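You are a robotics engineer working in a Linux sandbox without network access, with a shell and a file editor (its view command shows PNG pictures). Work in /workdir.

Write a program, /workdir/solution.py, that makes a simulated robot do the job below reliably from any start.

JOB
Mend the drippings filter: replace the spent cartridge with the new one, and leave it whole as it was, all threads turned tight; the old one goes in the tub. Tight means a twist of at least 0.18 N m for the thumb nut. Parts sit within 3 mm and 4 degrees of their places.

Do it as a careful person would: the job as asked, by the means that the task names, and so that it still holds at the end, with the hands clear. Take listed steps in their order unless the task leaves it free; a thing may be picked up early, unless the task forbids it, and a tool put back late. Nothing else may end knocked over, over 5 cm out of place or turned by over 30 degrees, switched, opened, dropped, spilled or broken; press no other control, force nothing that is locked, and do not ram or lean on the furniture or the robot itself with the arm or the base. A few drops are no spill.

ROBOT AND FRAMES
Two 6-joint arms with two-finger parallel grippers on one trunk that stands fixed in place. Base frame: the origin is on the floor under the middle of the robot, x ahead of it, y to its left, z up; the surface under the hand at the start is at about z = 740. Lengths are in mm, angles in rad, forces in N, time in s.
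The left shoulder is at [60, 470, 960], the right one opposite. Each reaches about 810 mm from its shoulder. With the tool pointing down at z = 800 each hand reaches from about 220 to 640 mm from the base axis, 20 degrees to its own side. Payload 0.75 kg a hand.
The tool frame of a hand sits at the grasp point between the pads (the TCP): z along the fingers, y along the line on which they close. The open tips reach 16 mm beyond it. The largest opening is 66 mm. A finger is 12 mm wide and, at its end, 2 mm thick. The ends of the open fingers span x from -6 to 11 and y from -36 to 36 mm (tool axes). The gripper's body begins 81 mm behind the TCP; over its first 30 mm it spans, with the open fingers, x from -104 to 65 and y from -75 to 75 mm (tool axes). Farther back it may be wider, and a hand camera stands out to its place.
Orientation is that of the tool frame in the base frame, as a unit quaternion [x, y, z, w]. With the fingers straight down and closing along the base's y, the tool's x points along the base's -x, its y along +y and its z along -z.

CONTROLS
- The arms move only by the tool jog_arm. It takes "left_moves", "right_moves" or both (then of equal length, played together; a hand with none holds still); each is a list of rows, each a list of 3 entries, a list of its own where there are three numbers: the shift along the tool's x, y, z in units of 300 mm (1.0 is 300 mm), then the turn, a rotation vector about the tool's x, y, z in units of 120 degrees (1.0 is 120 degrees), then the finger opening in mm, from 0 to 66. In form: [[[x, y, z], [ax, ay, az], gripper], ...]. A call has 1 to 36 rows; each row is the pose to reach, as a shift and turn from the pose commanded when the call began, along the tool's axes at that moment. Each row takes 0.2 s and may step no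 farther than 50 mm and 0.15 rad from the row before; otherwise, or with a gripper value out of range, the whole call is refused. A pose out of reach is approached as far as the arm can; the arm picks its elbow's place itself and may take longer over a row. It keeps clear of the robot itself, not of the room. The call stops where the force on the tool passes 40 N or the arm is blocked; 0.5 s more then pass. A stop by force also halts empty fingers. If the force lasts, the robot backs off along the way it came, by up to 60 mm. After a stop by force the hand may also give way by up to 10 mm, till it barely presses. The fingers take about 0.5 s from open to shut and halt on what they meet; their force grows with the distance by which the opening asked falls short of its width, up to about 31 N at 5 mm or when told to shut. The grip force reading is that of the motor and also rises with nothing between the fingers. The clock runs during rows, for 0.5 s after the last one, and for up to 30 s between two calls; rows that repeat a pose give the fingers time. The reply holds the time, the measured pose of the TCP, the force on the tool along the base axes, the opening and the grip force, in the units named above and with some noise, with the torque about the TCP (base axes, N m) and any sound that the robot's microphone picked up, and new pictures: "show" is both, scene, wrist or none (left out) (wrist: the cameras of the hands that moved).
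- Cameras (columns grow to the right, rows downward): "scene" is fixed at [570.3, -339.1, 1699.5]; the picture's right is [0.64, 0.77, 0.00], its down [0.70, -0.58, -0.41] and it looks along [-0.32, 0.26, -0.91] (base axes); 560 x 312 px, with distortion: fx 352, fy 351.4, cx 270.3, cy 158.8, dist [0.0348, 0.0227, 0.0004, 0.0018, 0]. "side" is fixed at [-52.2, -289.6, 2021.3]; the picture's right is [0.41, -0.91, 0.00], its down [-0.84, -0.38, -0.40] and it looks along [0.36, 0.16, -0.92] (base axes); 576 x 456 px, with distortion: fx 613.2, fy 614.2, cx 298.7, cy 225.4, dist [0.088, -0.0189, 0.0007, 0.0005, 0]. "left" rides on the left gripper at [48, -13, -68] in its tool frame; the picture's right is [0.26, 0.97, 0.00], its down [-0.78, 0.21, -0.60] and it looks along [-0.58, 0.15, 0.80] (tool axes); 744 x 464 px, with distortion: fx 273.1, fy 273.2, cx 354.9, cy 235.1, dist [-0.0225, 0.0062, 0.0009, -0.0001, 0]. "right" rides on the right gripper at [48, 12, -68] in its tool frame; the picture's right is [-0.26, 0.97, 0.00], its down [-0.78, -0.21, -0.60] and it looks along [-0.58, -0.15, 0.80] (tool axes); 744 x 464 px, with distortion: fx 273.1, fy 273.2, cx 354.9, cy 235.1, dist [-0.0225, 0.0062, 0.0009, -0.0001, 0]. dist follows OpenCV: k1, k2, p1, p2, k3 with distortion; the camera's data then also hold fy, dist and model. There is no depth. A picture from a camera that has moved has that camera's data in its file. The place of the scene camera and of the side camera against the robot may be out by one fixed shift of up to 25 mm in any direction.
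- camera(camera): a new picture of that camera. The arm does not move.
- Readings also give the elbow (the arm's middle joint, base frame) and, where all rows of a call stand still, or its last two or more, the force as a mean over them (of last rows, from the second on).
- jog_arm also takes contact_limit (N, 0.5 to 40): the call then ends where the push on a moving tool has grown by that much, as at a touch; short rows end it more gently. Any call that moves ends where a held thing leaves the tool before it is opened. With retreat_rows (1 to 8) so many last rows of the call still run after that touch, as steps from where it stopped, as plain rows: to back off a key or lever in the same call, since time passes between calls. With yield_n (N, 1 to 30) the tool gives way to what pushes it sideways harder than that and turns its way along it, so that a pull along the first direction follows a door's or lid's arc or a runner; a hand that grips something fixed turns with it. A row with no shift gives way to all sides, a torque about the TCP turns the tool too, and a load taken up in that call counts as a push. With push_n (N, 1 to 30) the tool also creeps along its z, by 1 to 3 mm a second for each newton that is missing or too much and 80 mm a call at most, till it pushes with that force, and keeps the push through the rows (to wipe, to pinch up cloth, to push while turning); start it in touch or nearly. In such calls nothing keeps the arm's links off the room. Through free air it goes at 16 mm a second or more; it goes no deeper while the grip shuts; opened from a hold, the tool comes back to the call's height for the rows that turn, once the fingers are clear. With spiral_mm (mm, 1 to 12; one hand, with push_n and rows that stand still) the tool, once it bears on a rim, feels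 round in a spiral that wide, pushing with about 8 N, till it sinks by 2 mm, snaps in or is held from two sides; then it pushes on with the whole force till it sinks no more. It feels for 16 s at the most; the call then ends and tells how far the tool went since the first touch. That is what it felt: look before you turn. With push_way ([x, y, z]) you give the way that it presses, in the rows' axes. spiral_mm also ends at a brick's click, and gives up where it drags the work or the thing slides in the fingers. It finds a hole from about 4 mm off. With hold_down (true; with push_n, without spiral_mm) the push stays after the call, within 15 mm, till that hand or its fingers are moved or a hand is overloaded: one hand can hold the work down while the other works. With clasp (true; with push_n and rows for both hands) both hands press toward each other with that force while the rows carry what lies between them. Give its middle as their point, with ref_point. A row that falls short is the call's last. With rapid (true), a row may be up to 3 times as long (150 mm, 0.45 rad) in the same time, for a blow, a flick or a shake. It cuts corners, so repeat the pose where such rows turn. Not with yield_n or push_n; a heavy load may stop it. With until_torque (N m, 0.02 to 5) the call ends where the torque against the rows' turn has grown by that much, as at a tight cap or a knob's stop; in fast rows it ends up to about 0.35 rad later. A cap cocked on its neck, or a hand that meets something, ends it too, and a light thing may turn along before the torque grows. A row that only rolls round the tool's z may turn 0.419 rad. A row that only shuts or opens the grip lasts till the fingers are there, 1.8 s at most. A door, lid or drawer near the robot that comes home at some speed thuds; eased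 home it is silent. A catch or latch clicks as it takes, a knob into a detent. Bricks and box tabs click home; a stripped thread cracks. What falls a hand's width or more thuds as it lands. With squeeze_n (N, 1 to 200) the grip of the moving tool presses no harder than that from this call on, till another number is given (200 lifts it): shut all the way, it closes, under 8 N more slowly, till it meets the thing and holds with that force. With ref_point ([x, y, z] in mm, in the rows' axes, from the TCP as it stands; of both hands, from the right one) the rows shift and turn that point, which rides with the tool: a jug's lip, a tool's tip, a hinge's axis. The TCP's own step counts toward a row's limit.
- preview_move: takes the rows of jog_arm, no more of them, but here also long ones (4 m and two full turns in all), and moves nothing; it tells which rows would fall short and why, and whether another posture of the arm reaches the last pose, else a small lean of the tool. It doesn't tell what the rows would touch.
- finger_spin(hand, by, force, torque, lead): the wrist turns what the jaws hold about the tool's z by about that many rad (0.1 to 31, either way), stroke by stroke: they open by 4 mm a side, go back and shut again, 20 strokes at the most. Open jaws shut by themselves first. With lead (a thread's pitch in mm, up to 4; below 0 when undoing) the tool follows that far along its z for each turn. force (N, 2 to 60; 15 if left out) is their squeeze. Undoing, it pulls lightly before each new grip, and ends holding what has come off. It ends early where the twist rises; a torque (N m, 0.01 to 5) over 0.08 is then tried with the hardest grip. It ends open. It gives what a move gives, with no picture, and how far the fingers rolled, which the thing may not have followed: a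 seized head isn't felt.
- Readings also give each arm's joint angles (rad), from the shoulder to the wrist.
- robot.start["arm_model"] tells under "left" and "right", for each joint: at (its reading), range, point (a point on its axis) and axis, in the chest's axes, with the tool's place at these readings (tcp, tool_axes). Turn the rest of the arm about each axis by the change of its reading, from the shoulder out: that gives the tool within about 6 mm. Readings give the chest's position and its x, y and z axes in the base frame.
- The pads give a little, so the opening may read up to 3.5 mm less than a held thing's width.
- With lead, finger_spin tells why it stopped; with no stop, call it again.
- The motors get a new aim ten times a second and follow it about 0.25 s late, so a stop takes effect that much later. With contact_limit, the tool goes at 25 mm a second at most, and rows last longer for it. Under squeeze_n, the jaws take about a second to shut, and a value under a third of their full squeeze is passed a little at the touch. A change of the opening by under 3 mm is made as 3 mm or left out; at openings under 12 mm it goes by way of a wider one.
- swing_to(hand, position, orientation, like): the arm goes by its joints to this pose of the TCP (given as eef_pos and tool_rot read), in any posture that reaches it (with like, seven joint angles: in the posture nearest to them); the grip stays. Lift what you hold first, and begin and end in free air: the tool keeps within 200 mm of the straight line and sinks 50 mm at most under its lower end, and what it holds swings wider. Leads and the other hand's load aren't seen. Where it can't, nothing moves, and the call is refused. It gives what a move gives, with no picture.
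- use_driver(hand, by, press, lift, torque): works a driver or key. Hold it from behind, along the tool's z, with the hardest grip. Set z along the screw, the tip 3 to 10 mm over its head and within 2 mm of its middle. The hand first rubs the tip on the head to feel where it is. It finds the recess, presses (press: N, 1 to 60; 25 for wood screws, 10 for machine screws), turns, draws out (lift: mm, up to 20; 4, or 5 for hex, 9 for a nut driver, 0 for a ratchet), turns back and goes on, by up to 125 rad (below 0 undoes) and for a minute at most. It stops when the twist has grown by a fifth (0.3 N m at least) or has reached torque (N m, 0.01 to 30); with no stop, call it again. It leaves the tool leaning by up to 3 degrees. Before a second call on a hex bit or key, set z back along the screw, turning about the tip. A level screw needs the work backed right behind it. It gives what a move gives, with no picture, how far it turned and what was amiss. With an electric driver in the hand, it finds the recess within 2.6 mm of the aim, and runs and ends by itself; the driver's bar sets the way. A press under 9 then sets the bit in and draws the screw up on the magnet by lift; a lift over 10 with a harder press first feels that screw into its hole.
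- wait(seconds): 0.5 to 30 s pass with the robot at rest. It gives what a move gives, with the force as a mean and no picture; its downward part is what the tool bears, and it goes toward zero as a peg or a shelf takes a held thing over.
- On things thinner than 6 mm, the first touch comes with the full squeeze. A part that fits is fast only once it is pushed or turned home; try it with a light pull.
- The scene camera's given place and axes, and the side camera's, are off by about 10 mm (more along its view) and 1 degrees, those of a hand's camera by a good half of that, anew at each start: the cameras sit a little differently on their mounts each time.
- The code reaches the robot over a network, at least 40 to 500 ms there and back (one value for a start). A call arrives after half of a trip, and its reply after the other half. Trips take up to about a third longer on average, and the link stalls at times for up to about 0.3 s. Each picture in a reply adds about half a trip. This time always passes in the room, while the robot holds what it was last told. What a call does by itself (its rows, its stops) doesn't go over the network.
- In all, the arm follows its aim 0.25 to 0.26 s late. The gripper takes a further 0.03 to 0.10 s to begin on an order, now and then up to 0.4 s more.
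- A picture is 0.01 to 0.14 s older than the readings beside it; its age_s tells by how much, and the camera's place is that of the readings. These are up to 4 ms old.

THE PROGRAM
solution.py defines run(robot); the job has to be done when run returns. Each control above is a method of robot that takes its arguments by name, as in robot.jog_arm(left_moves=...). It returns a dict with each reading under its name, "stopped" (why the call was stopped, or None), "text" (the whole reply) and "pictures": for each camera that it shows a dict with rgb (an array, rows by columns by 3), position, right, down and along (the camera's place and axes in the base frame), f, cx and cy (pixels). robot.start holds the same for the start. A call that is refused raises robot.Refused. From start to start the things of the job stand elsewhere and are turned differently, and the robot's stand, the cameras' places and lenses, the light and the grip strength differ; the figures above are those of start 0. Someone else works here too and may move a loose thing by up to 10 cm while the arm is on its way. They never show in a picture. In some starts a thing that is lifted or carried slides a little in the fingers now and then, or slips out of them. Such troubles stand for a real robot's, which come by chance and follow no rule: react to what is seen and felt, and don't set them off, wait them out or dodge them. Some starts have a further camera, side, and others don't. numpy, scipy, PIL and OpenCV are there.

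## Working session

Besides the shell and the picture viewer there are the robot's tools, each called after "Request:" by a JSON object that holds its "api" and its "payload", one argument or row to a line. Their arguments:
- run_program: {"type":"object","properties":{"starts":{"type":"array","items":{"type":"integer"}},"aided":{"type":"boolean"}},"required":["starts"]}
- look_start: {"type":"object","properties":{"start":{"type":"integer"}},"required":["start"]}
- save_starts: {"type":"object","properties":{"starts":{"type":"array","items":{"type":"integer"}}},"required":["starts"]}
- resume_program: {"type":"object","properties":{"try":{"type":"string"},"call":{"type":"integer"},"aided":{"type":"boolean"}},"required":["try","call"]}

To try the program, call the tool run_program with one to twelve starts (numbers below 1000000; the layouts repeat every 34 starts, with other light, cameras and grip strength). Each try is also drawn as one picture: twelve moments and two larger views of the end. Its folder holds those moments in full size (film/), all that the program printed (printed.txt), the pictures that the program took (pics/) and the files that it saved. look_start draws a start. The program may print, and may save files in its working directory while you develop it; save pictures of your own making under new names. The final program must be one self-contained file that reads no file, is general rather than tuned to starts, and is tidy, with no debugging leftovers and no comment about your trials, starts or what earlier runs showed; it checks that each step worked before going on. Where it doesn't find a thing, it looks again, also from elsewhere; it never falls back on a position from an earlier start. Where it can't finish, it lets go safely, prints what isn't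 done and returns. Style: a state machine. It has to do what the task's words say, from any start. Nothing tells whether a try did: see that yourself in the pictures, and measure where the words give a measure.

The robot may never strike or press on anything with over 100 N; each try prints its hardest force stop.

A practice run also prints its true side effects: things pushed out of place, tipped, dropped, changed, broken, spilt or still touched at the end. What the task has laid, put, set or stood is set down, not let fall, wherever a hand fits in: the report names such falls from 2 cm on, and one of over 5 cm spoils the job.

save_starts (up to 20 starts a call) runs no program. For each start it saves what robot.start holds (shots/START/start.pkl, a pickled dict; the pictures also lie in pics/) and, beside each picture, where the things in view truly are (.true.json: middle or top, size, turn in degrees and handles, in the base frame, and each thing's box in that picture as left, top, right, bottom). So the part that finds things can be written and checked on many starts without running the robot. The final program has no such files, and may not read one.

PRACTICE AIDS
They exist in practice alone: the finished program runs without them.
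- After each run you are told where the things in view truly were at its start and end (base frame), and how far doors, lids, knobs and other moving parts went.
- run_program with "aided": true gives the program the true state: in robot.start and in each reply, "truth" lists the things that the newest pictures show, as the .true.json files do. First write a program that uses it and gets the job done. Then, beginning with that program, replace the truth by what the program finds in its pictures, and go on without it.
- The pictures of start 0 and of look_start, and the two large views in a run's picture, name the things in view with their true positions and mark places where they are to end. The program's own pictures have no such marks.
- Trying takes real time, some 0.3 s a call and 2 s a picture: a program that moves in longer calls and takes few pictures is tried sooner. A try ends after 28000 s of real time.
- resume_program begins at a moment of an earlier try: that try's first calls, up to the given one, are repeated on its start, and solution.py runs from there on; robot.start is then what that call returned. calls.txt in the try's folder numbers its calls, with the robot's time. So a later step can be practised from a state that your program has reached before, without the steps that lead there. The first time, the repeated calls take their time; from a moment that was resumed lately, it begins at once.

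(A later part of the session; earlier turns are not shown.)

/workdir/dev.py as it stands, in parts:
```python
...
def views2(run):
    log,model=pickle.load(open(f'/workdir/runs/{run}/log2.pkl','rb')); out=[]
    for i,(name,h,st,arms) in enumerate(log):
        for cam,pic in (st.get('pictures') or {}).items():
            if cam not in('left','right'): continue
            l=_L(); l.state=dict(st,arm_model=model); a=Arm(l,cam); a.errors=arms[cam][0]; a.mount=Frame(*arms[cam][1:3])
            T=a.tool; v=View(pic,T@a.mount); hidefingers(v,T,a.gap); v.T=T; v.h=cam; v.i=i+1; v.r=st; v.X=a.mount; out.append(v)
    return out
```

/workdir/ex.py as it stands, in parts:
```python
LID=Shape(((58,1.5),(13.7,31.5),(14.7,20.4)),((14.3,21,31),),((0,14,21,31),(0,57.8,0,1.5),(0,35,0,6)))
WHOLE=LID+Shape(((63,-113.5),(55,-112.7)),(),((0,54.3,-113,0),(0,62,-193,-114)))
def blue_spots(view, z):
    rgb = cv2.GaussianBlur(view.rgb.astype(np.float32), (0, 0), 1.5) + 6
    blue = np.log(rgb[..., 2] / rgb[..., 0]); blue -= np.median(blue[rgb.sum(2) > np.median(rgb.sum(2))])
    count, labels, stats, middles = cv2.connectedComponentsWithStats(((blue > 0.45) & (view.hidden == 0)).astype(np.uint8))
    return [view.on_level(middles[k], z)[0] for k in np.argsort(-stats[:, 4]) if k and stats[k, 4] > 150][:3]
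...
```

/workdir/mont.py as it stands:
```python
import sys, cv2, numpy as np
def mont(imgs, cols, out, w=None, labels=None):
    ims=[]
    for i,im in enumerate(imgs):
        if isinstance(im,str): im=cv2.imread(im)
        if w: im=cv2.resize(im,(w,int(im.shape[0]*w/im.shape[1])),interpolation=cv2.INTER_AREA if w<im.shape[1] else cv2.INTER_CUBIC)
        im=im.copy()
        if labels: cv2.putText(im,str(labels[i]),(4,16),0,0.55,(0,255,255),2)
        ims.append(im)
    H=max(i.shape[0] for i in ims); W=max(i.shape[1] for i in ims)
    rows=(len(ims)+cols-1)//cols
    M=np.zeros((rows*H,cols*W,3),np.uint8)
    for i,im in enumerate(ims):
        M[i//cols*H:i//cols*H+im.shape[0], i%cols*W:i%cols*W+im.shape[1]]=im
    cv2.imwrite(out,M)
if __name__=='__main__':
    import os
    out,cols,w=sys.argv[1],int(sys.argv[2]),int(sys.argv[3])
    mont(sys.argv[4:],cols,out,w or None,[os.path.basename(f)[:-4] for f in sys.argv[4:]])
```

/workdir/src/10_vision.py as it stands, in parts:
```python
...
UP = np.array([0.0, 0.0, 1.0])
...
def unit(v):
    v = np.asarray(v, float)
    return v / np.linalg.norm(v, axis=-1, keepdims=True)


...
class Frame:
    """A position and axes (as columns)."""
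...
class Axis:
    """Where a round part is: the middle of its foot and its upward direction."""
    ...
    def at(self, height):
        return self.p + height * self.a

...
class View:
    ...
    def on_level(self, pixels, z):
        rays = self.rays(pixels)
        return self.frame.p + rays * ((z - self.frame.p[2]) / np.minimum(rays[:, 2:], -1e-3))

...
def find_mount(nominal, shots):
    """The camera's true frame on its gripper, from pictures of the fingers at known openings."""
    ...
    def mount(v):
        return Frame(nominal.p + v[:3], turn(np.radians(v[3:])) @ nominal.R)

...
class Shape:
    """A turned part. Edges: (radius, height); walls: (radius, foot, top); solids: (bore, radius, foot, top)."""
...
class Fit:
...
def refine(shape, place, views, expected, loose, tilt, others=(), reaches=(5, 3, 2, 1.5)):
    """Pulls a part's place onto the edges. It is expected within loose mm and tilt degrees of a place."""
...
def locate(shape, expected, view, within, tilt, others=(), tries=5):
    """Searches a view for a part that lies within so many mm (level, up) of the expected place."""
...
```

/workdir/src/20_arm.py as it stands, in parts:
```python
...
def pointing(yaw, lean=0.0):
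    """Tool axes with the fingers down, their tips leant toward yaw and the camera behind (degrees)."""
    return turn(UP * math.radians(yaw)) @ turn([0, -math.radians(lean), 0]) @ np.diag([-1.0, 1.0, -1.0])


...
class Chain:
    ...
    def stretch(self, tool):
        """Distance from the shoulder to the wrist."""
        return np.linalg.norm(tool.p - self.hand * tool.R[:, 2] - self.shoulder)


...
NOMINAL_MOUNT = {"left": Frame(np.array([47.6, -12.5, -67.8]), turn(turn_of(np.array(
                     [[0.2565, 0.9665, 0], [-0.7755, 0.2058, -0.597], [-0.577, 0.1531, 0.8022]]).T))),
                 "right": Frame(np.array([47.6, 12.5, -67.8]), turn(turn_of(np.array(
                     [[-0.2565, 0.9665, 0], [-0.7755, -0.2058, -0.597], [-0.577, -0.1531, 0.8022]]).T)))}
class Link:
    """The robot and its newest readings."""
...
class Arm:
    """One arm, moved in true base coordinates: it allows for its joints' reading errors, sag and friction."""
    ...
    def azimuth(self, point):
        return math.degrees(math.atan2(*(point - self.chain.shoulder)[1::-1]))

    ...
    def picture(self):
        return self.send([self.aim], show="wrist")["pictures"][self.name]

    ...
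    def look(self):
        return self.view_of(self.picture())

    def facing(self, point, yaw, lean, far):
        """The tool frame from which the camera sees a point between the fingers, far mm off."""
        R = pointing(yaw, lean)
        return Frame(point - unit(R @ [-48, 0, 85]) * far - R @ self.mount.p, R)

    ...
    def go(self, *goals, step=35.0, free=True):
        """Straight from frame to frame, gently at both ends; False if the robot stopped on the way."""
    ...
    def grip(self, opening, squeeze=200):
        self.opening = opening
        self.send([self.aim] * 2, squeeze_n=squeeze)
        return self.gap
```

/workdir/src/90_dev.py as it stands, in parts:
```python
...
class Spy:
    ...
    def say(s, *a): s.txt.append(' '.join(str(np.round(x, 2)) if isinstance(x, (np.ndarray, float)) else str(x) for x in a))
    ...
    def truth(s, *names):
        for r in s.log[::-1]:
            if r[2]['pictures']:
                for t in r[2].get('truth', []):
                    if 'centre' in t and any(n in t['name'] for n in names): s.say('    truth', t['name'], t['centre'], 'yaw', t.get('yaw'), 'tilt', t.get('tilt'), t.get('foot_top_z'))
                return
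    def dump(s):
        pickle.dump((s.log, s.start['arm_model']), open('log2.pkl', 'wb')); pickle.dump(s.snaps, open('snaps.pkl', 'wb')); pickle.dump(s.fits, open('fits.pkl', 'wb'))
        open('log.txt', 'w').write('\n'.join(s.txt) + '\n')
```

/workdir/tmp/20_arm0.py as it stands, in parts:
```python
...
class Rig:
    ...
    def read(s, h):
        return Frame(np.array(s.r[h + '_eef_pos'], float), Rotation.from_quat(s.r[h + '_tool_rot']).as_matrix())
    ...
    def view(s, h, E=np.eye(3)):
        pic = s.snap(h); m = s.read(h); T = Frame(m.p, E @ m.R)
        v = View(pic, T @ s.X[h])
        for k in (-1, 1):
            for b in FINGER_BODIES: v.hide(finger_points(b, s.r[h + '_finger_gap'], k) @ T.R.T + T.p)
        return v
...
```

```bash
cd /workdir; cut -c1-170 runs/021_start29/log.txt; grep -h -E "^(cand|lid|mount)" runs/021_start22/log.txt runs/021_start1/log.txt; python mont.py tmp/m.png 4 480 $(ls runs/021_start29/pics/*.png | grep -v /000_)
```

```text
1 l 14 t 3.4 [ 239.8  378.8 1088.3] [-0.2  0.5] F [ 7 -6  4] Tz 0.01 gap 66.0  
2 r 12 t 6.5 [ 241.2 -378.9 1088.7] [-0.3 -0.3] F [7 5 4] Tz -0.01 gap 66.0  
3 l 6 t 8.3 [ 271.6  290.  1091.6] [ 0.  -0.2] F [-5  6 -7] Tz 0.0 gap 66.0  
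4 l 2 squeeze_n=200 t 9.5 [ 272.3  288.5 1091.4] [ 0.2 -0.3] F [-1  2 -1] Tz -0.05 gap 43.9  
5 l 1 show=wrist t 10.3 [ 272.3  288.5 1091.4] [ 0.2 -0.3] F [-1  2  0] Tz -0.04 gap 43.9  
6 l 2 squeeze_n=200 t 11.5 [ 272.2  288.3 1091.4] [ 0.1 -0.4] F [-3  3 -2] Tz 0.0 gap 66.0  
7 l 1 show=wrist t 12.3 [ 272.2  288.3 1091.5] [ 0.2 -0.4] F [-3  4 -3] Tz 0.0 gap 66.0  
mount [ 44.96  -9.62 -67.87] 1.0
cand [425.59  82.69 940.  ] [385.04  86.13 923.2 ] 0.39 62
cand [465.72 135.59 940.  ] [474.4  129.16 913.74] 0.14 174
    truth filter lid [410.0, 28.0, 945.0] yaw -160.0 tilt 0 [925.0, 965.0]
8 l 6 t 15.4 [ 240.1  381.3 1090. ] [-0.1  0.1] F [ 6 -4  4] Tz 0.01 gap 66.0  
9 r 6 t 17.2 [ 269.  -291.5 1089.9] [0.1 0. ] F [-7 -6 -5] Tz 0.04 gap 66.0  
10 r 2 squeeze_n=200 t 18.4 [ 269.4 -290.  1089.9] [0.2 0.2] F [-5 -3 -4] Tz -0.01 gap 43.9  
11 r 1 show=wrist t 19.2 [ 269.5 -289.9 1090.2] [0.2 0.3] F [-5 -4 -4] Tz -0.04 gap 43.9  
12 r 2 squeeze_n=200 t 20.6 [ 270.1 -289.6 1090.3] [0.1 0.2] F [-6 -6 -8] Tz 0.05 gap 66.0  
13 r 1 show=wrist t 21.4 [ 270.2 -289.4 1090.5] [0.1 0.2] F [-6 -5 -6] Tz 0.01 gap 66.0  
mount [ 44.59  12.8  -66.32] 0.99
cand [ 489.15 -114.91  940.  ] [ 480.56 -129.41  958.9 ] 0.16 175
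    truth filter lid [410.0, 28.0, 945.0] yaw -160.0 tilt 0 [925.0, 965.0]
14 r 6 t 24.0 [ 240.3 -378.7 1089.9] [0.2 0.1] F [7 5 4] Tz 0.02 gap 66.0  
15 l 9 t 26.5 [ 306.9  192.8 1023.3] [ 17.6 -20.5] F [0 2 5] Tz 0.01 gap 66.0  
16 l 1 show=wrist t 27.3 [ 307.2  192.5 1022.5] [ 17.6 -20.5] F [0 1 5] Tz 0.04 gap 66.0  
lid 240 [400.42  35.09 925.25] [ 0.06 -5.12] 0.44 198
17 l 12 t 31.3 [ 323.4   60.3 1024.6] [14.5 -3.5] F [-6 12 -5] Tz -0.08 gap 66.0  
18 l 1 show=wrist t 32.1 [ 323.4   60.1 1024.8] [14.6 -3.5] F [-6 12 -5] Tz -0.09 gap 66.0  
lid 200 [415.58  27.22 934.98] [-3.73 -2.83] 0.85 268
19 l 9 t 35.2 [ 395.9   65.2 1024.6] [ 1.4 -1.7] F [-14  15  -7] Tz 0.02 gap 66.0  
20 l 1 show=wrist t 36.0 [ 396.3   65.  1024.6] [ 1.4 -1.7] F [-14  15  -8] Tz 0.03 gap 66.0  
lid 170 [415.31  32.22 928.68] [-2.97 -2.99] 0.87 285
21 l 8 t 39.0 [ 426.3  110.8 1028.9] [ -0.2 -15. ] F [ 14 -12   5] Tz -0.06 gap 66.0  
22 l 1 show=wrist t 39.8 [ 426.2  111.  1029. ] [ -0.2 -15.1] F [ 14 -12   4] Tz -0.06 gap 66.0  
lid 200 [411.88  37.04 921.13] [-2.86 -3.02] 0.89 276
23 l 17 t 44.5 [ 240.6  379.3 1089.8] [-0.   0.1] F [ 6 -5  4] Tz -0.01 gap 66.0  
24 r 15 t 48.2 [ 329.1  -35.5 1025. ] [13.6 23.1] F [ -7 -12  -2] Tz 0.0 gap 66.0  
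25 r 1 show=wrist t 48.9 [ 329.3  -34.9 1025.2] [13.6 23.2] F [ -7 -12  -2] Tz -0.01 gap 66.0  
lid 240 [419.32  51.87 913.65] [ 4.08 -1.86] 0.22 242
26 r 11 t 52.7 [ 418.2  -34.  1037. ] [-3.7 22. ] F [-17 -16  -9] Tz -0.11 gap 66.0  
27 r 1 show=wrist t 53.5 [ 418.3  -33.9 1037.2] [-3.6 22. ] F [-15 -15  -7] Tz -0.13 gap 66.0  
lid 240 [411.78  44.46 923.72] [-0.6  -1.32] 0.24 266
28 r 8 t 56.3 [ 351.4    3.6 1043. ] [ 5.7 10.5] F [-12 -20  -9] Tz 0.01 gap 66.0  
29 r 1 show=wrist t 57.2 [ 351.5    3.7 1043.3] [ 5.8 10.5] F [-12 -20  -9] Tz 0.03 gap 66.0  
lid 220 [413.4   48.43 912.71] [ 0.8  -1.58] 0.14 261
30 r 8 t 60.4 [ 292.2   39.8 1032.8] [17.7  6.4] F [ -6 -21  -8] Tz 0.12 gap 66.0  
31 r 1 show=wrist t 61.2 [ 292.4   39.9 1032.8] [17.8  6.3] F [ -6 -19  -8] Tz 0.12 gap 66.0  
lid 220 [396.8   43.52 946.15] [-1.05 -1.17] 0.21 264
32 r 22 t 67.1 [ 241.2 -379.9 1090.1] [ 0.2 -0.1] F [8 5 5] Tz -0.05 gap 66.0  
mount [ 54.1  -12.85 -69.43] 0.99
cand [431.27 157.27 940.  ] [444.86 132.26 922.09] 0.63 136
mount [ 53.6   14.54 -71.19] 0.94
cand [489.38 -67.76 940.  ] [486.09 -71.22 924.46] 0.17 91
lid 240 [446.14 132.85 921.23] [-0.94 -4.42] 0.78 239
lid 200 [451.78 132.99 930.49] [-1.66 -4.02] 0.8 279
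lid 160 [450.05 135.17 929.  ] [-0.82 -3.35] 0.83 303
lid 200 [445.83 138.55 922.87] [-1.11 -3.17] 0.82 278
lid 240 [442.16 128.82 933.56] [-0.67 -0.74] 0.86 237
lid 270 [439.65 130.72 933.42] [-0.42 -0.91] 0.88 214
mount [ 47.26 -14.   -70.4 ] 0.99
cand [475.19 113.19 940.  ] [493.97  95.5  929.3 ] 0.73 134
mount [ 51.4   18.41 -71.07] 1.0
cand [ 495.25 -168.94  940.  ] [ 487.68 -130.76  930.21] 0.18 136
lid 240 [488.44  91.71 928.42] [-1.   -0.65] 0.85 231
lid 200 [490.1   90.51 932.26] [-1.37 -1.01] 0.83 273
lid 180 [491.27  91.12 930.23] [-1.03 -1.15] 0.8 280
lid 200 [490.48  92.46 927.89] [-0.75 -1.01] 0.86 272
lid 240 [489.39  88.62 935.72] [ 0.83 -2.29] 0.84 235
lid 270 [489.16  89.48 935.63] [ 0.61 -2.18] 0.85 213
```

View /workdir/tmp/m.png

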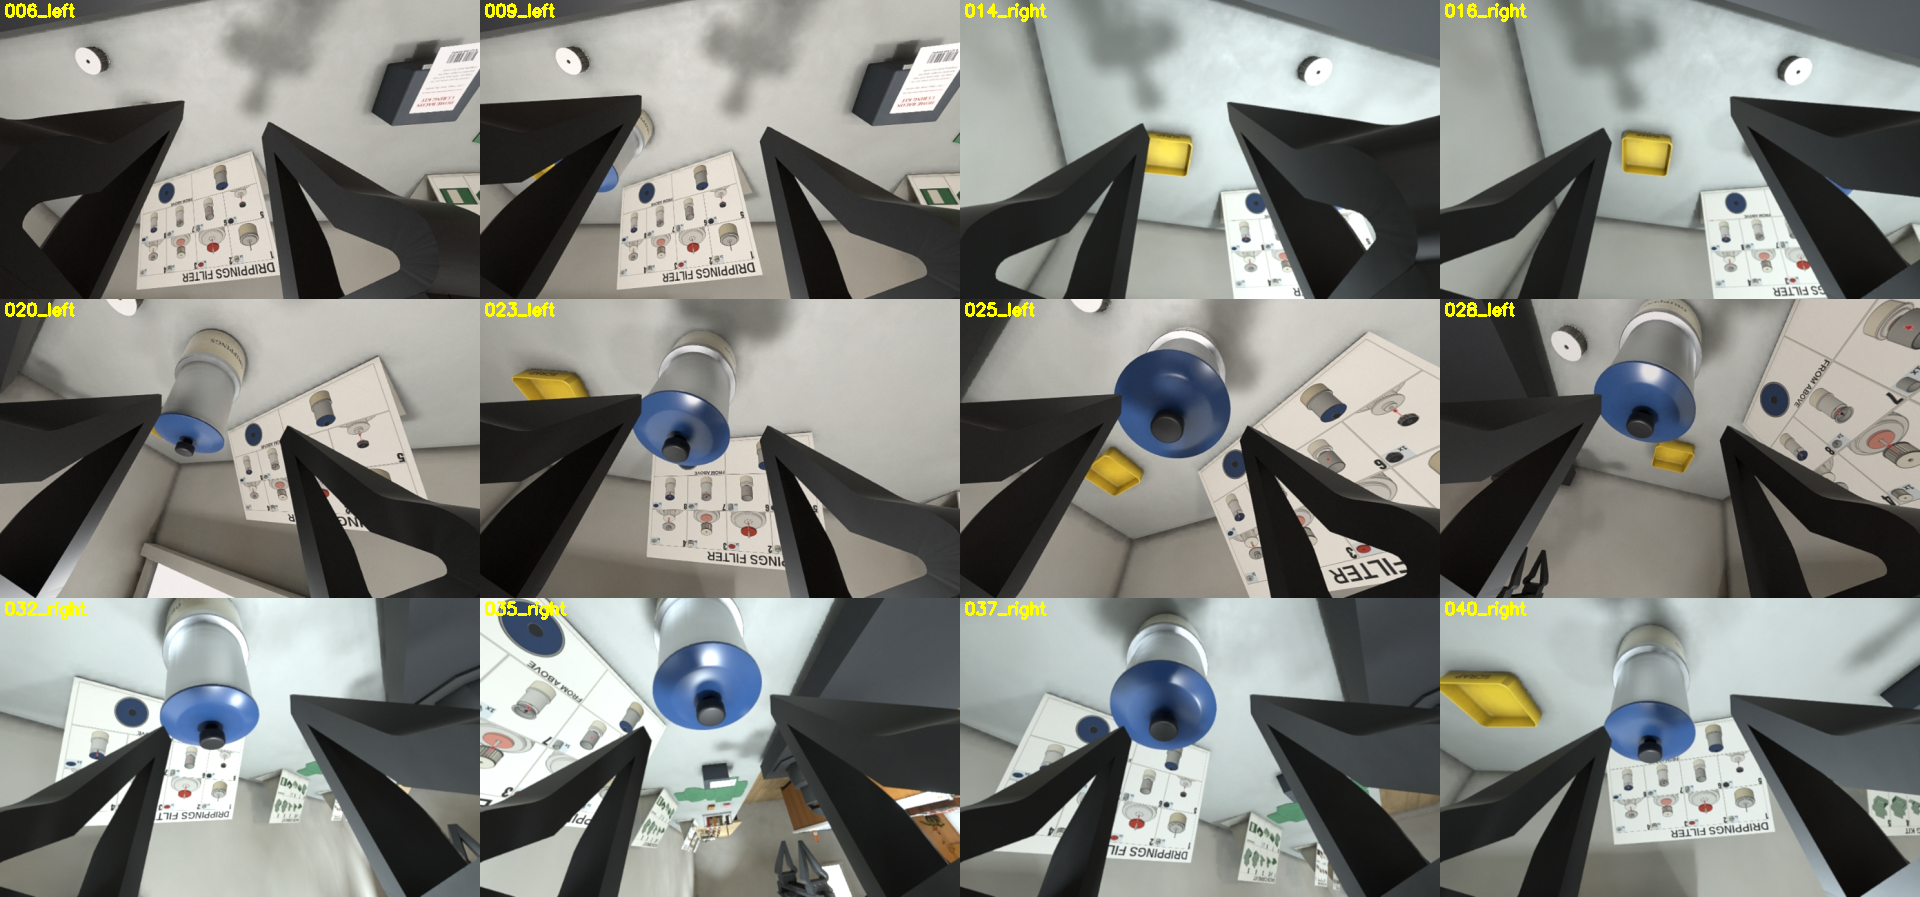

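```bash
cd /workdir && python - <<'EOF'
s=open('dev.py').read()
s=s.replace("l.state=dict(st,arm_model=model); a=Arm(l,cam)","l.state=dict(st,arm_model=model); a=Arm(l,cam); a.mount0=a.mount").replace("v.X=a.mount; out.append(v)","v.X=a.mount; v.arm=a; v.q=a.q; v.pic=pic; out.append(v)")
open('dev.py','w').write(s)
EOF
cat > t5.py <<'EOF'
exec(open('dev.py').read()); exec(open('ex.py').read().split('def run')[0])
import time
for s in (29,22,1):
  V=views2(f'021_start{s}')
  for v in V[4:]:
    t=time.time(); out=[]
    for p in blue_spots(v,940)[:1]:
        for tl in ((0,0),(4,0),(-4,0),(0,4),(0,-4)):
            f=locate(WHOLE,Axis(p-7*UP,unit([math.radians(tl[0]),math.radians(tl[1]),1])),v,(25,30),5,tries=2); out.append(f)
        f0=locate(LID,Axis(p-7*UP,UP),v,(25,30),6); f1=refine(WHOLE,f0.place,[v],f0.place,10,5,reaches=(9,6,4,3,2,1.5))
    b=max(out,key=lambda f:f.share)
    print(s,v.h[0],p,np.array([f.share for f in out]),b.place.p,np.degrees(b.place.a[:2]),'| %.2f %.2f'%(f0.share,f1.share),f1.place.p,'%.1f'%(time.time()-t))
EOF
python t5.py
```

```text
29 l [378.39  63.68 940.  ] [0.31 0.29 0.34 0.35 0.44] [400.39  35.04 925.19] [ 0.04 -5.21] | 0.85 0.74 [404.89  29.77 922.47] 2.4
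29 l [397.81  27.99 940.  ] [0.69 0.32 0.85 0.38 0.85] [415.58  27.19 934.95] [-3.73 -2.83] | 0.87 0.85 [415.57  27.17 934.97] 2.4
29 l [398.88  43.64 940.  ] [0.87 0.45 0.87 0.47 0.87] [415.3   32.21 928.68] [-2.96 -3.  ] | 0.87 0.87 [415.31  32.2  928.67] 3.1
29 l [408.28  61.77 940.  ] [0.89 0.36 0.88 0.5  0.89] [411.87  37.03 921.1 ] [-2.84 -3.03] | 0.91 0.89 [411.87  37.03 921.11] 2.5
29 r [402.49  21.29 940.  ] [0.73 0.4  0.83 0.39 0.83] [409.42  33.55 938.2 ] [-1.36 -1.85] | 0.90 0.83 [409.41  33.55 938.21] 1.9
29 r [413.7   16.14 940.  ] [0.85 0.84 0.85 0.85 0.85] [413.62  33.46 932.63] [-1.15 -0.74] | 0.88 0.84 [413.62  33.46 932.62] 2.2
29 r [399.85  23.23 940.  ] [0.82 0.39 0.83 0.37 0.83] [410.52  34.02 935.97] [-1.56 -1.29] | 0.87 0.82 [410.5   34.02 936.  ] 2.5
29 r [388.77  35.3  940.  ] [0.77 0.45 0.77 0.42 0.77] [406.48  35.41 937.04] [-1.75 -2.11] | 0.88 0.77 [406.49  35.41 937.03] 2.6
22 l [415.88 159.84 940.  ] [0.32 0.26 0.39 0.3  0.43] [440.03 137.08 924.67] [ 0.92 -4.64] | 0.33 0.32 [428.89 144.62 944.82] 1.5
22 l [434.1  131.19 940.  ] [0.8  0.37 0.8  0.35 0.79] [451.78 132.95 930.5 ] [-1.66 -4.  ] | 0.89 0.79 [451.76 132.97 930.5 ] 1.7
22 l [432.31 144.48 940.  ] [0.83 0.83 0.47 0.38 0.83] [450.05 135.21 928.99] [-0.78 -3.32] | 0.83 0.83 [450.03 135.15 928.98] 2.3
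22 l [437.38 161.24 940.  ] [0.82 0.42 0.46 0.46 0.82] [445.82 138.55 922.87] [-1.09 -3.17] | 0.89 0.82 [445.82 138.55 922.85] 1.9
22 r [433.86 110.19 940.  ] [0.86 0.79 0.86 0.44 0.86] [442.18 128.78 933.61] [-0.68 -0.76] | 0.87 0.86 [442.17 128.79 933.61] 2.3
22 r [432.48 116.74 940.  ] [0.88 0.88 0.88 0.82 0.88] [439.67 130.72 933.46] [-0.43 -0.92] | 0.89 0.88 [439.66 130.69 933.49] 1.4
1 l [465.39 113.46 940.  ] [0.85 0.47 0.85 0.43 0.43] [488.43  91.7  928.42] [-1.01 -0.66] | 0.91 0.84 [488.44  91.69 928.41] 2.6
1 l [471.78  92.35 940.  ] [0.83 0.44 0.83 0.65 0.83] [490.1   90.51 932.26] [-1.37 -1.02] | 0.91 0.83 [490.09  90.51 932.27] 2.0
1 l [474.35 101.37 940.  ] [0.8  0.54 0.42 0.48 0.79] [491.26  91.12 930.24] [-1.02 -1.15] | 0.84 0.79 [491.26  91.11 930.23] 2.0
1 l [484.81 111.82 940.  ] [0.86 0.39 0.86 0.52 0.86] [490.48  92.46 927.89] [-0.76 -1.01] | 0.91 0.86 [490.48  92.46 927.89] 1.9
1 r [481.75  68.91 940.  ] [0.84 0.75 0.4  0.41 0.84] [489.38  88.6  935.74] [ 0.83 -2.3 ] | 0.86 0.83 [489.37  88.61 935.75] 2.4
1 r [485.6   75.09 940.  ] [0.85 0.77 0.43 0.41 0.85] [489.17  89.47 935.64] [ 0.61 -2.19] | 0.88 0.84 [489.16  89.45 935.65] 1.5
```

```bash
cd /workdir && cat > ex.py <<'EOF'
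LID=Shape(((58,1.5),(13.7,31.5),(14.7,20.4)),((14.3,21,31),),((0,14,21,31),(0,57.8,0,1.5),(0,35,0,6)))
WHOLE=LID+Shape(((63,-113.5),(55,-112.7)),(),((0,54.3,-113,0),(0,62,-193,-114)))
def blue_spots(view, z):
    rgb = cv2.GaussianBlur(view.rgb.astype(np.float32), (0, 0), 1.5) + 6
    blue = np.log(rgb[..., 2] / rgb[..., 0]); blue -= np.median(blue[rgb.sum(2) > np.median(rgb.sum(2))])
    count, labels, stats, middles = cv2.connectedComponentsWithStats(((blue > 0.45) & (view.hidden == 0)).astype(np.uint8))
    return [view.on_level(middles[k], z)[0] for k in np.argsort(-stats[:, 4]) if k and stats[k, 4] > 150][:3]
def find_filter(view):
    best = Fit(None, 0, 0)
    for p in blue_spots(view, 933):
        if np.linalg.norm(p - view.frame.p) < 600:
            f = locate(LID, Axis(p, UP), view, (40, 30), 6, tries=6); f = refine(WHOLE, f.place, [view], f.place, 10, 5, reaches=(9, 6, 4, 3, 2, 1.5))
            if f.count > 60 and f.share > best.share: best = f
            if best.share > 0.6: break
    return best
def run(robot):
    g = Spy(robot); J = types.SimpleNamespace(link=Link(g)); J.arms = [Arm(J.link, h) for h in ('left', 'right')]; g.job = J
    try:
        rest = {a: Frame(np.array([240, a.side * 380, 1090.]), pointing(-a.side * 15)) for a in J.arms}
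        for a in J.arms: a.go(rest[a])
        for a in J.arms:
            a.go(Frame(np.array([270, a.side * 290, 1090.]), pointing(-a.side * 25)))
            shots = []
            for o in (44, 66):
                a.grip(o); shots.append((a.picture(), a.gap))
            a.mount, q = find_mount(NOMINAL_MOUNT[a.name], shots[::-1]); g.say('mount', a.mount.p, q)
            a.go(Frame(np.array([290, a.side * 200, 1110.]), pointing(-a.side * 45, 25)))
            f = find_filter(a.look()); g.say('lid0', f.share, f.count, f.place.p if f.place else None); g.truth('lid')
            if f.share > 0.5:
                here = Axis(f.place.p, UP)
                for dy, lean, far in ((35, 15, 200), (0, 0, 160), (-35, 15, 200)):
                    while a.chain.stretch(G := a.facing(here.at(10), a.azimuth(here.p) + dy, lean, far)) > 588 and far < 400:
                        far += 10; lean = min(lean + 3, 25); dy *= 0.9
                    if far >= 400: continue
                    a.go(G); f = find_filter(a.look()); g.say('lid', far, f.share, f.count, f.place.p if f.place else None)
                    if f.share > 0.6: here = Axis(f.place.p, UP)
            a.go(rest[a])
    finally: g.dump()
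EOF
cat src/10_vision.py src/20_arm.py src/90_dev.py ex.py > solution.py
```

```text
(no output)
```

Request:
{"api": "run_program", "payload": {
  "starts": [0,2,4,6,10,14,17,22,26,29,30,32]
}}

```text
start 0: the program ran to its end; ended at 64 s after 30 calls; force stops 0; side effects: none; picture: runs/022_start0/film.png
truly, at the start (base frame, mm): drippings crock middle [397.0, 43.0, 816.0], turned -112.0 degrees; new cartridge middle [396.0, -121.0, 757.0], turned -10.0 degrees; hopper sleeve middle [397.0, 43.0, 875.0], turned -112.0 degrees; strainer basket middle [397.0, 43.0, 918.0], turned -112.0 degrees; filter lid middle [397.0, 43.0, 945.0], turned -112.0 degrees; scrap top [355.0, -305.0, 744.0], turned -113.0 degrees; tub middle [355.0, -305.0, 760.0], turned -113.0 degrees
truly, at the end (base frame, mm): drippings crock middle [397.0, 43.0, 816.0], turned -112.0 degrees; new cartridge middle [396.0, -121.0, 757.0], turned -10.0 degrees; hopper sleeve middle [397.0, 43.0, 875.0], turned -112.0 degrees; strainer basket middle [397.0, 43.0, 918.0], turned -112.0 degrees; filter lid middle [397.0, 43.0, 945.0], turned -112.0 degrees; scrap top [355.0, -305.0, 744.0], turned -113.0 degrees; tub middle [355.0, -305.0, 760.0], turned -113.0 degrees; kit label middle [347.0, 650.0, 815.0], turned -90.0 degrees; label feeder middle [373.0, 650.0, 777.0], turned -90.0 degrees

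start 2: the program ran to its end; ended at 64 s after 30 calls; force stops 0; side effects: none; picture: runs/022_start2/film.png
truly, at the start (base frame, mm): drippings crock middle [357.0, 52.0, 816.0], turned -141.0 degrees; new cartridge middle [338.0, -135.0, 757.0], turned -139.0 degrees; hopper sleeve middle [357.0, 52.0, 875.0], turned -141.0 degrees; strainer basket middle [357.0, 52.0, 918.0], turned -141.0 degrees; filter lid middle [357.0, 52.0, 945.0], turned -141.0 degrees; scrap top [383.0, -277.0, 744.0], turned -102.0 degrees; tub middle [383.0, -277.0, 760.0], turned -102.0 degrees; drippings filter leaflet middle [603.0, -66.0, 873.0], turned -87.0 degrees
truly, at the end (base frame, mm): drippings crock middle [357.0, 52.0, 816.0], turned -141.0 degrees; new cartridge middle [338.0, -135.0, 757.0], turned -139.0 degrees; hopper sleeve middle [357.0, 52.0, 875.0], turned -141.0 degrees; strainer basket middle [357.0, 52.0, 918.0], turned -141.0 degrees; filter lid middle [357.0, 52.0, 945.0], turned -141.0 degrees; scrap top [383.0, -277.0, 744.0], turned -102.0 degrees; tub middle [383.0, -277.0, 760.0], turned -102.0 degrees

start 4: the program ran to its end; ended at 70 s after 30 calls; force stops 0; side effects: none; picture: runs/022_start4/film.png
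truly, at the start (base frame, mm): drippings crock middle [300.0, -41.0, 816.0], turned -119.0 degrees; new cartridge middle [480.0, 60.0, 757.0], turned 137.0 degrees; hopper sleeve middle [300.0, -41.0, 875.0], turned -119.0 degrees; strainer basket middle [300.0, -41.0, 918.0], turned -119.0 degrees; filter lid middle [300.0, -41.0, 945.0], turned -119.0 degrees; scrap top [353.0, -284.0, 744.0], turned -82.0 degrees; tub middle [353.0, -284.0, 760.0], turned -82.0 degrees
truly, at the end (base frame, mm): drippings crock middle [300.0, -41.0, 816.0], turned -119.0 degrees; new cartridge middle [480.0, 60.0, 757.0], turned 137.0 degrees; hopper sleeve middle [300.0, -41.0, 875.0], turned -119.0 degrees; strainer basket middle [300.0, -41.0, 918.0], turned -119.0 degrees; filter lid middle [300.0, -41.0, 945.0], turned -119.0 degrees; scrap top [353.0, -284.0, 744.0], turned -82.0 degrees; tub middle [353.0, -284.0, 760.0], turned -82.0 degrees; kit label middle [347.0, 650.0, 815.0], turned -90.0 degrees; label feeder middle [373.0, 650.0, 777.0], turned -90.0 degrees

start 6: the program ran to its end; ended at 68 s after 30 calls; force stops 0; side effects: none; picture: runs/022_start6/film.png
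truly, at the start (base frame, mm): drippings crock middle [431.0, 64.0, 816.0], turned -51.0 degrees; new cartridge middle [378.0, -136.0, 757.0], turned 132.0 degrees; hopper sleeve middle [431.0, 64.0, 875.0], turned -51.0 degrees; strainer basket middle [431.0, 64.0, 918.0], turned -51.0 degrees; filter lid middle [431.0, 64.0, 945.0], turned -51.0 degrees; scrap top [525.0, -317.0, 744.0], turned -99.0 degrees
truly, at the end (base frame, mm): drippings crock middle [431.0, 64.0, 816.0], turned -51.0 degrees; new cartridge middle [378.0, -136.0, 757.0], turned 132.0 degrees; hopper sleeve middle [431.0, 64.0, 875.0], turned -51.0 degrees; strainer basket middle [431.0, 64.0, 918.0], turned -51.0 degrees; filter lid middle [431.0, 64.0, 945.0], turned -51.0 degrees; scrap top [525.0, -317.0, 744.0], turned -99.0 degrees; kit label middle [447.0, 650.0, 815.0], turned -90.0 degrees; tub middle [525.0, -317.0, 760.0], turned -99.0 degrees

start 10: the program ran to its end; ended at 47 s after 24 calls; force stops 0; side effects: none; picture: runs/022_start10/film.png
truly, at the start (base frame, mm): drippings crock middle [419.0, 157.0, 816.0], turned -45.0 degrees; new cartridge middle [425.0, -111.0, 757.0], turned 65.0 degrees; hopper sleeve middle [419.0, 157.0, 875.0], turned -45.0 degrees; strainer basket middle [419.0, 157.0, 918.0], turned -45.0 degrees; filter lid middle [419.0, 157.0, 945.0], turned -45.0 degrees; scrap top [351.0, -293.0, 744.0], turned -88.0 degrees; tub middle [351.0, -293.0, 760.0], turned -88.0 degrees
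truly, at the end (base frame, mm): drippings crock middle [419.0, 157.0, 816.0], turned -45.0 degrees; new cartridge middle [425.0, -111.0, 757.0], turned 65.0 degrees; hopper sleeve middle [419.0, 157.0, 875.0], turned -45.0 degrees; strainer basket middle [419.0, 157.0, 918.0], turned -45.0 degrees; filter lid middle [419.0, 157.0, 945.0], turned -45.0 degrees; scrap top [351.0, -293.0, 744.0], turned -88.0 degrees; tub middle [351.0, -293.0, 760.0], turned -88.0 degrees

start 14: the program ran to its end; ended at 56 s after 30 calls; force stops 0; side effects: none; picture: runs/022_start14/film.png
truly, at the start (base frame, mm): drippings crock middle [321.0, 68.0, 816.0], turned -145.0 degrees; new cartridge middle [318.0, -110.0, 757.0], turned -74.0 degrees; hopper sleeve middle [321.0, 68.0, 875.0], turned -145.0 degrees; strainer basket middle [321.0, 68.0, 918.0], turned -145.0 degrees; filter lid middle [321.0, 68.0, 945.0], turned -145.0 degrees; scrap top [396.0, -332.0, 744.0], turned -71.0 degrees; drippings filter leaflet middle [591.0, 65.0, 873.0], turned -108.0 degrees; tub middle [396.0, -332.0, 760.0], turned -71.0 degrees
truly, at the end (base frame, mm): drippings crock middle [321.0, 68.0, 816.0], turned -145.0 degrees; new cartridge middle [318.0, -110.0, 757.0], turned -74.0 degrees; hopper sleeve middle [321.0, 68.0, 875.0], turned -145.0 degrees; strainer basket middle [321.0, 68.0, 918.0], turned -145.0 degrees; filter lid middle [321.0, 68.0, 945.0], turned -145.0 degrees; scrap top [396.0, -332.0, 744.0], turned -71.0 degrees; tub middle [396.0, -332.0, 760.0], turned -71.0 degrees; kit label middle [347.0, 650.0, 815.0], turned -90.0 degrees; label feeder middle [373.0, 650.0, 777.0], turned -90.0 degrees

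start 17: the program ran to its end; ended at 57 s after 30 calls; force stops 0; side effects: none; picture: runs/022_start17/film.png
truly, at the start (base frame, mm): drippings crock middle [298.0, 26.0, 816.0], turned -27.0 degrees; new cartridge middle [451.0, -169.0, 757.0], turned 138.0 degrees; hopper sleeve middle [298.0, 26.0, 875.0], turned -27.0 degrees; strainer basket middle [298.0, 26.0, 918.0], turned -27.0 degrees; filter lid middle [298.0, 26.0, 945.0], turned -27.0 degrees; scrap top [398.0, -367.0, 744.0], turned -96.0 degrees; tub middle [398.0, -367.0, 760.0], turned -96.0 degrees
truly, at the end (base frame, mm): drippings crock middle [298.0, 26.0, 816.0], turned -27.0 degrees; new cartridge middle [451.0, -169.0, 757.0], turned 138.0 degrees; hopper sleeve middle [298.0, 26.0, 875.0], turned -27.0 degrees; strainer basket middle [298.0, 26.0, 918.0], turned -27.0 degrees; filter lid middle [298.0, 26.0, 945.0], turned -27.0 degrees; scrap top [398.0, -367.0, 744.0], turned -96.0 degrees; kit label middle [347.0, 600.0, 815.0], turned -90.0 degrees; tub middle [398.0, -367.0, 760.0], turned -96.0 degrees; label feeder middle [373.0, 600.0, 777.0], turned -90.0 degrees

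start 22: the program ran to its end; ended at 64 s after 30 calls; force stops 0; side effects: none; picture: runs/022_start22/film.png
truly, at the start (base frame, mm): drippings crock middle [448.0, 128.0, 816.0], turned -100.0 degrees; new cartridge middle [551.0, -18.0, 757.0], turned 78.0 degrees; hopper sleeve middle [448.0, 128.0, 875.0], turned -100.0 degrees; strainer basket middle [448.0, 128.0, 918.0], turned -100.0 degrees; filter lid middle [448.0, 128.0, 945.0], turned -100.0 degrees; scrap top [388.0, -220.0, 744.0], turned -56.0 degrees; tub middle [388.0, -220.0, 760.0], turned -56.0 degrees
truly, at the end (base frame, mm): drippings crock middle [448.0, 128.0, 816.0], turned -100.0 degrees; new cartridge middle [551.0, -18.0, 757.0], turned 78.0 degrees; hopper sleeve middle [448.0, 128.0, 875.0], turned -100.0 degrees; strainer basket middle [448.0, 128.0, 918.0], turned -100.0 degrees; filter lid middle [448.0, 128.0, 945.0], turned -100.0 degrees; scrap top [388.0, -220.0, 744.0], turned -56.0 degrees; tub middle [388.0, -220.0, 760.0], turned -56.0 degrees; kit label middle [447.0, 650.0, 815.0], turned -90.0 degrees

start 26: the program ran to its end; ended at 62 s after 30 calls; force stops 0; side effects: none; picture: runs/022_start26/film.png
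truly, at the start (base frame, mm): drippings crock middle [455.0, -54.0, 816.0], turned -81.0 degrees; new cartridge middle [356.0, 136.0, 757.0], turned -125.0 degrees; hopper sleeve middle [455.0, -54.0, 875.0], turned -81.0 degrees; strainer basket middle [455.0, -54.0, 918.0], turned -81.0 degrees; filter lid middle [455.0, -54.0, 945.0], turned -81.0 degrees; scrap top [258.0, -275.0, 744.0], turned -91.0 degrees; tub middle [258.0, -275.0, 760.0], turned -91.0 degrees
truly, at the end (base frame, mm): drippings crock middle [455.0, -54.0, 816.0], turned -81.0 degrees; new cartridge middle [356.0, 136.0, 757.0], turned -125.0 degrees; hopper sleeve middle [455.0, -54.0, 875.0], turned -81.0 degrees; strainer basket middle [455.0, -54.0, 918.0], turned -81.0 degrees; filter lid middle [455.0, -54.0, 945.0], turned -81.0 degrees; scrap top [258.0, -275.0, 744.0], turned -91.0 degrees; tub middle [258.0, -275.0, 760.0], turned -91.0 degrees; kit label middle [347.0, 650.0, 815.0], turned -90.0 degrees; label feeder middle [373.0, 650.0, 777.0], turned -90.0 degrees

start 29: the program ran to its end; ended at 58 s after 30 calls; force stops 0; side effects: none; picture: runs/022_start29/film.png
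truly, at the start (base frame, mm): drippings crock middle [410.0, 28.0, 816.0], turned -160.0 degrees; new cartridge middle [240.0, -30.0, 757.0], turned 137.0 degrees; hopper sleeve middle [410.0, 28.0, 875.0], turned -160.0 degrees; strainer basket middle [410.0, 28.0, 918.0], turned -160.0 degrees; filter lid middle [410.0, 28.0, 945.0], turned -160.0 degrees; scrap top [523.0, -302.0, 744.0], turned -86.0 degrees; tub middle [523.0, -302.0, 760.0], turned -86.0 degrees
truly, at the end (base frame, mm): drippings crock middle [410.0, 28.0, 816.0], turned -160.0 degrees; new cartridge middle [240.0, -30.0, 757.0], turned 137.0 degrees; hopper sleeve middle [410.0, 28.0, 875.0], turned -160.0 degrees; strainer basket middle [410.0, 28.0, 918.0], turned -160.0 degrees; filter lid middle [410.0, 28.0, 945.0], turned -160.0 degrees; scrap top [523.0, -302.0, 744.0], turned -86.0 degrees; kit label middle [347.0, 650.0, 815.0], turned -90.0 degrees; label feeder middle [373.0, 650.0, 777.0], turned -90.0 degrees; tub middle [523.0, -302.0, 760.0], turned -86.0 degrees

start 30: the program ran to its end; ended at 59 s after 30 calls; force stops 0; side effects: none; picture: runs/022_start30/film.png
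truly, at the start (base frame, mm): drippings crock middle [458.0, 64.0, 816.0], turned -51.0 degrees; new cartridge middle [576.0, -84.0, 757.0], turned 103.0 degrees; hopper sleeve middle [458.0, 64.0, 875.0], turned -51.0 degrees; strainer basket middle [458.0, 64.0, 918.0], turned -51.0 degrees; filter lid middle [458.0, 64.0, 945.0], turned -51.0 degrees; scrap top [425.0, -321.0, 744.0], turned -117.0 degrees; tub middle [425.0, -321.0, 760.0], turned -117.0 degrees
truly, at the end (base frame, mm): drippings crock middle [458.0, 64.0, 816.0], turned -51.0 degrees; new cartridge middle [576.0, -84.0, 757.0], turned 103.0 degrees; hopper sleeve middle [458.0, 64.0, 875.0], turned -51.0 degrees; strainer basket middle [458.0, 64.0, 918.0], turned -51.0 degrees; filter lid middle [458.0, 64.0, 945.0], turned -51.0 degrees; scrap top [425.0, -321.0, 744.0], turned -117.0 degrees; tub middle [425.0, -321.0, 760.0], turned -117.0 degrees

start 32: the program ran to its end; ended at 71 s after 30 calls; force stops 0; side effects: none; picture: runs/022_start32/film.png
truly, at the start (base frame, mm): drippings crock middle [432.0, 55.0, 816.0], turned -114.0 degrees; new cartridge middle [459.0, -177.0, 757.0], turned -158.0 degrees; hopper sleeve middle [432.0, 55.0, 875.0], turned -114.0 degrees; strainer basket middle [432.0, 55.0, 918.0], turned -114.0 degrees; filter lid middle [432.0, 55.0, 945.0], turned -114.0 degrees; scrap top [318.0, -360.0, 744.0], turned -122.0 degrees; kit label middle [397.0, 600.0, 815.0], turned -90.0 degrees; label feeder middle [423.0, 600.0, 777.0], turned -90.0 degrees; green box right inner wall middle [354.0, 758.0, 741.0], turned to 0.0 degrees (shut 90.0, open 0.0); green box right wall top middle [354.0, 793.0, 741.0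], turned to 0.0 degrees (shut 90.0, open 0.0); tub middle [318.0, -360.0, 760.0], turned -122.0 degrees; green box right outer wall middle [354.0, 829.0, 741.0], turned to 0.0 degrees (shut 90.0, open 0.0); green box right front ear middle [256.0, 835.0, 741.0], turned to -0.0 degrees (shut 90.0, open 0.0); green box right back ear middle [452.0, 835.0, 741.0], turned to 0.0 degrees (shut 90.0, open 0.0); green box right lid wing middle [552.0, 849.0, 741.0], turned to 0.0 degrees (shut 90.0, open 0.0); green box middle [354.0, 970.0, 741.0], turned -90.0 degrees
truly, at the end (base frame, mm): drippings crock middle [432.0, 55.0, 816.0], turned -114.0 degrees; new cartridge middle [459.0, -177.0, 757.0], turned -158.0 degrees; hopper sleeve middle [432.0, 55.0, 875.0], turned -114.0 degrees; strainer basket middle [432.0, 55.0, 918.0], turned -114.0 degrees; filter lid middle [432.0, 55.0, 945.0], turned -114.0 degrees; scrap top [318.0, -360.0, 744.0], turned -122.0 degrees; tub middle [318.0, -360.0, 760.0], turned -122.0 degrees; kit label middle [397.0, 600.0, 815.0], turned -90.0 degrees; label feeder middle [423.0, 600.0, 777.0], turned -90.0 degrees
truly, parts that move: green box right inner wall turns from 90 (shut) to 0 (open) degrees: 0 at the start, 0 to 0 on the way, 0 at the end; green box right wall top turns from 90 (shut) to 0 (open) degrees: 0 at the start, 0 to 0 on the way, 0 at the end; green box right outer wall turns from 90 (shut) to 0 (open) degrees: 0 at the start, 0 to 0 on the way, 0 at the end; green box right front ear turns from 90 (shut) to 0 (open) degrees: -0 at the start, -0 to -0 on the way, -0 at the end; green box right back ear turns from 90 (shut) to 0 (open) degrees: 0 at the start, 0 to 0 on the way, 0 at the end; green box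 right lid wing turns from 90 (shut) to 0 (open) degrees: 0 at the start, 0 to 0 on the way, 0 at the end
```

```bash
cd /workdir; for s in 0 2 4 6 10 14 17 22 26 29 30 32; do echo $s $(grep -h -E "^(lid)" runs/022_start$s/log.txt | awk '{printf "%s ", ($1=="lid0")? "|"$2"/"$3 : $2":"$3}'); done; python mont.py tmp/m.png 4 480 $(for s in 4 10 14 30 32 26; do ls runs/022_start$s/pics/*_left.png | sed -n 4p;  ls runs/022_start$s/pics/*_right.png | sed -n 4p; done)
```

```text
0 |0.85/186 200:0.87 160:0.87 200:0.89 |0.79/116 210:0.81 200:0.83 200:0.86
2 |0.84/194 200:0.84 160:0.8 200:0.85 |0.73/106 200:0.81 190:0.84 200:0.86
4 |0.83/167 200:0.85 160:0.88 200:0.87 |0.8/169 200:0.76 160:0.79 200:0.85
6 |0.84/192 200:0.82 160:0.81 200:0.87 |0.75/128 220:0.81 210:0.86 210:0.8
10 |0.85/213 200:0.81 160:0.76 200:0.83 |0.13/142
14 |0.82/165 200:0.8 160:0.79 200:0.85 |0.78/125 200:0.83 180:0.85 200:0.86
17 |0.81/149 200:0.77 160:0.83 200:0.84 |0.57/147 200:0.72 160:0.79 200:0.76
22 |0.79/191 200:0.8 160:0.83 200:0.84 |0.69/76 260:0.81 240:0.85 240:0.86
26 |0.64/141 210:0.74 210:0.79 220:0.8 |0.82/180 200:0.83 160:0.79 200:0.88
29 |0.85/182 200:0.86 170:0.87 200:0.88 |0.77/145 210:0.8 190:0.78 200:0.83
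30 |0.8/177 200:0.82 160:0.84 200:0.86 |0.75/119 240:0.82 230:0.88 230:0.84
32 |0.72/192 200:0.8 170:0.76 200:0.79 |0.75/144 210:0.77 210:0.89 210:0.84
```

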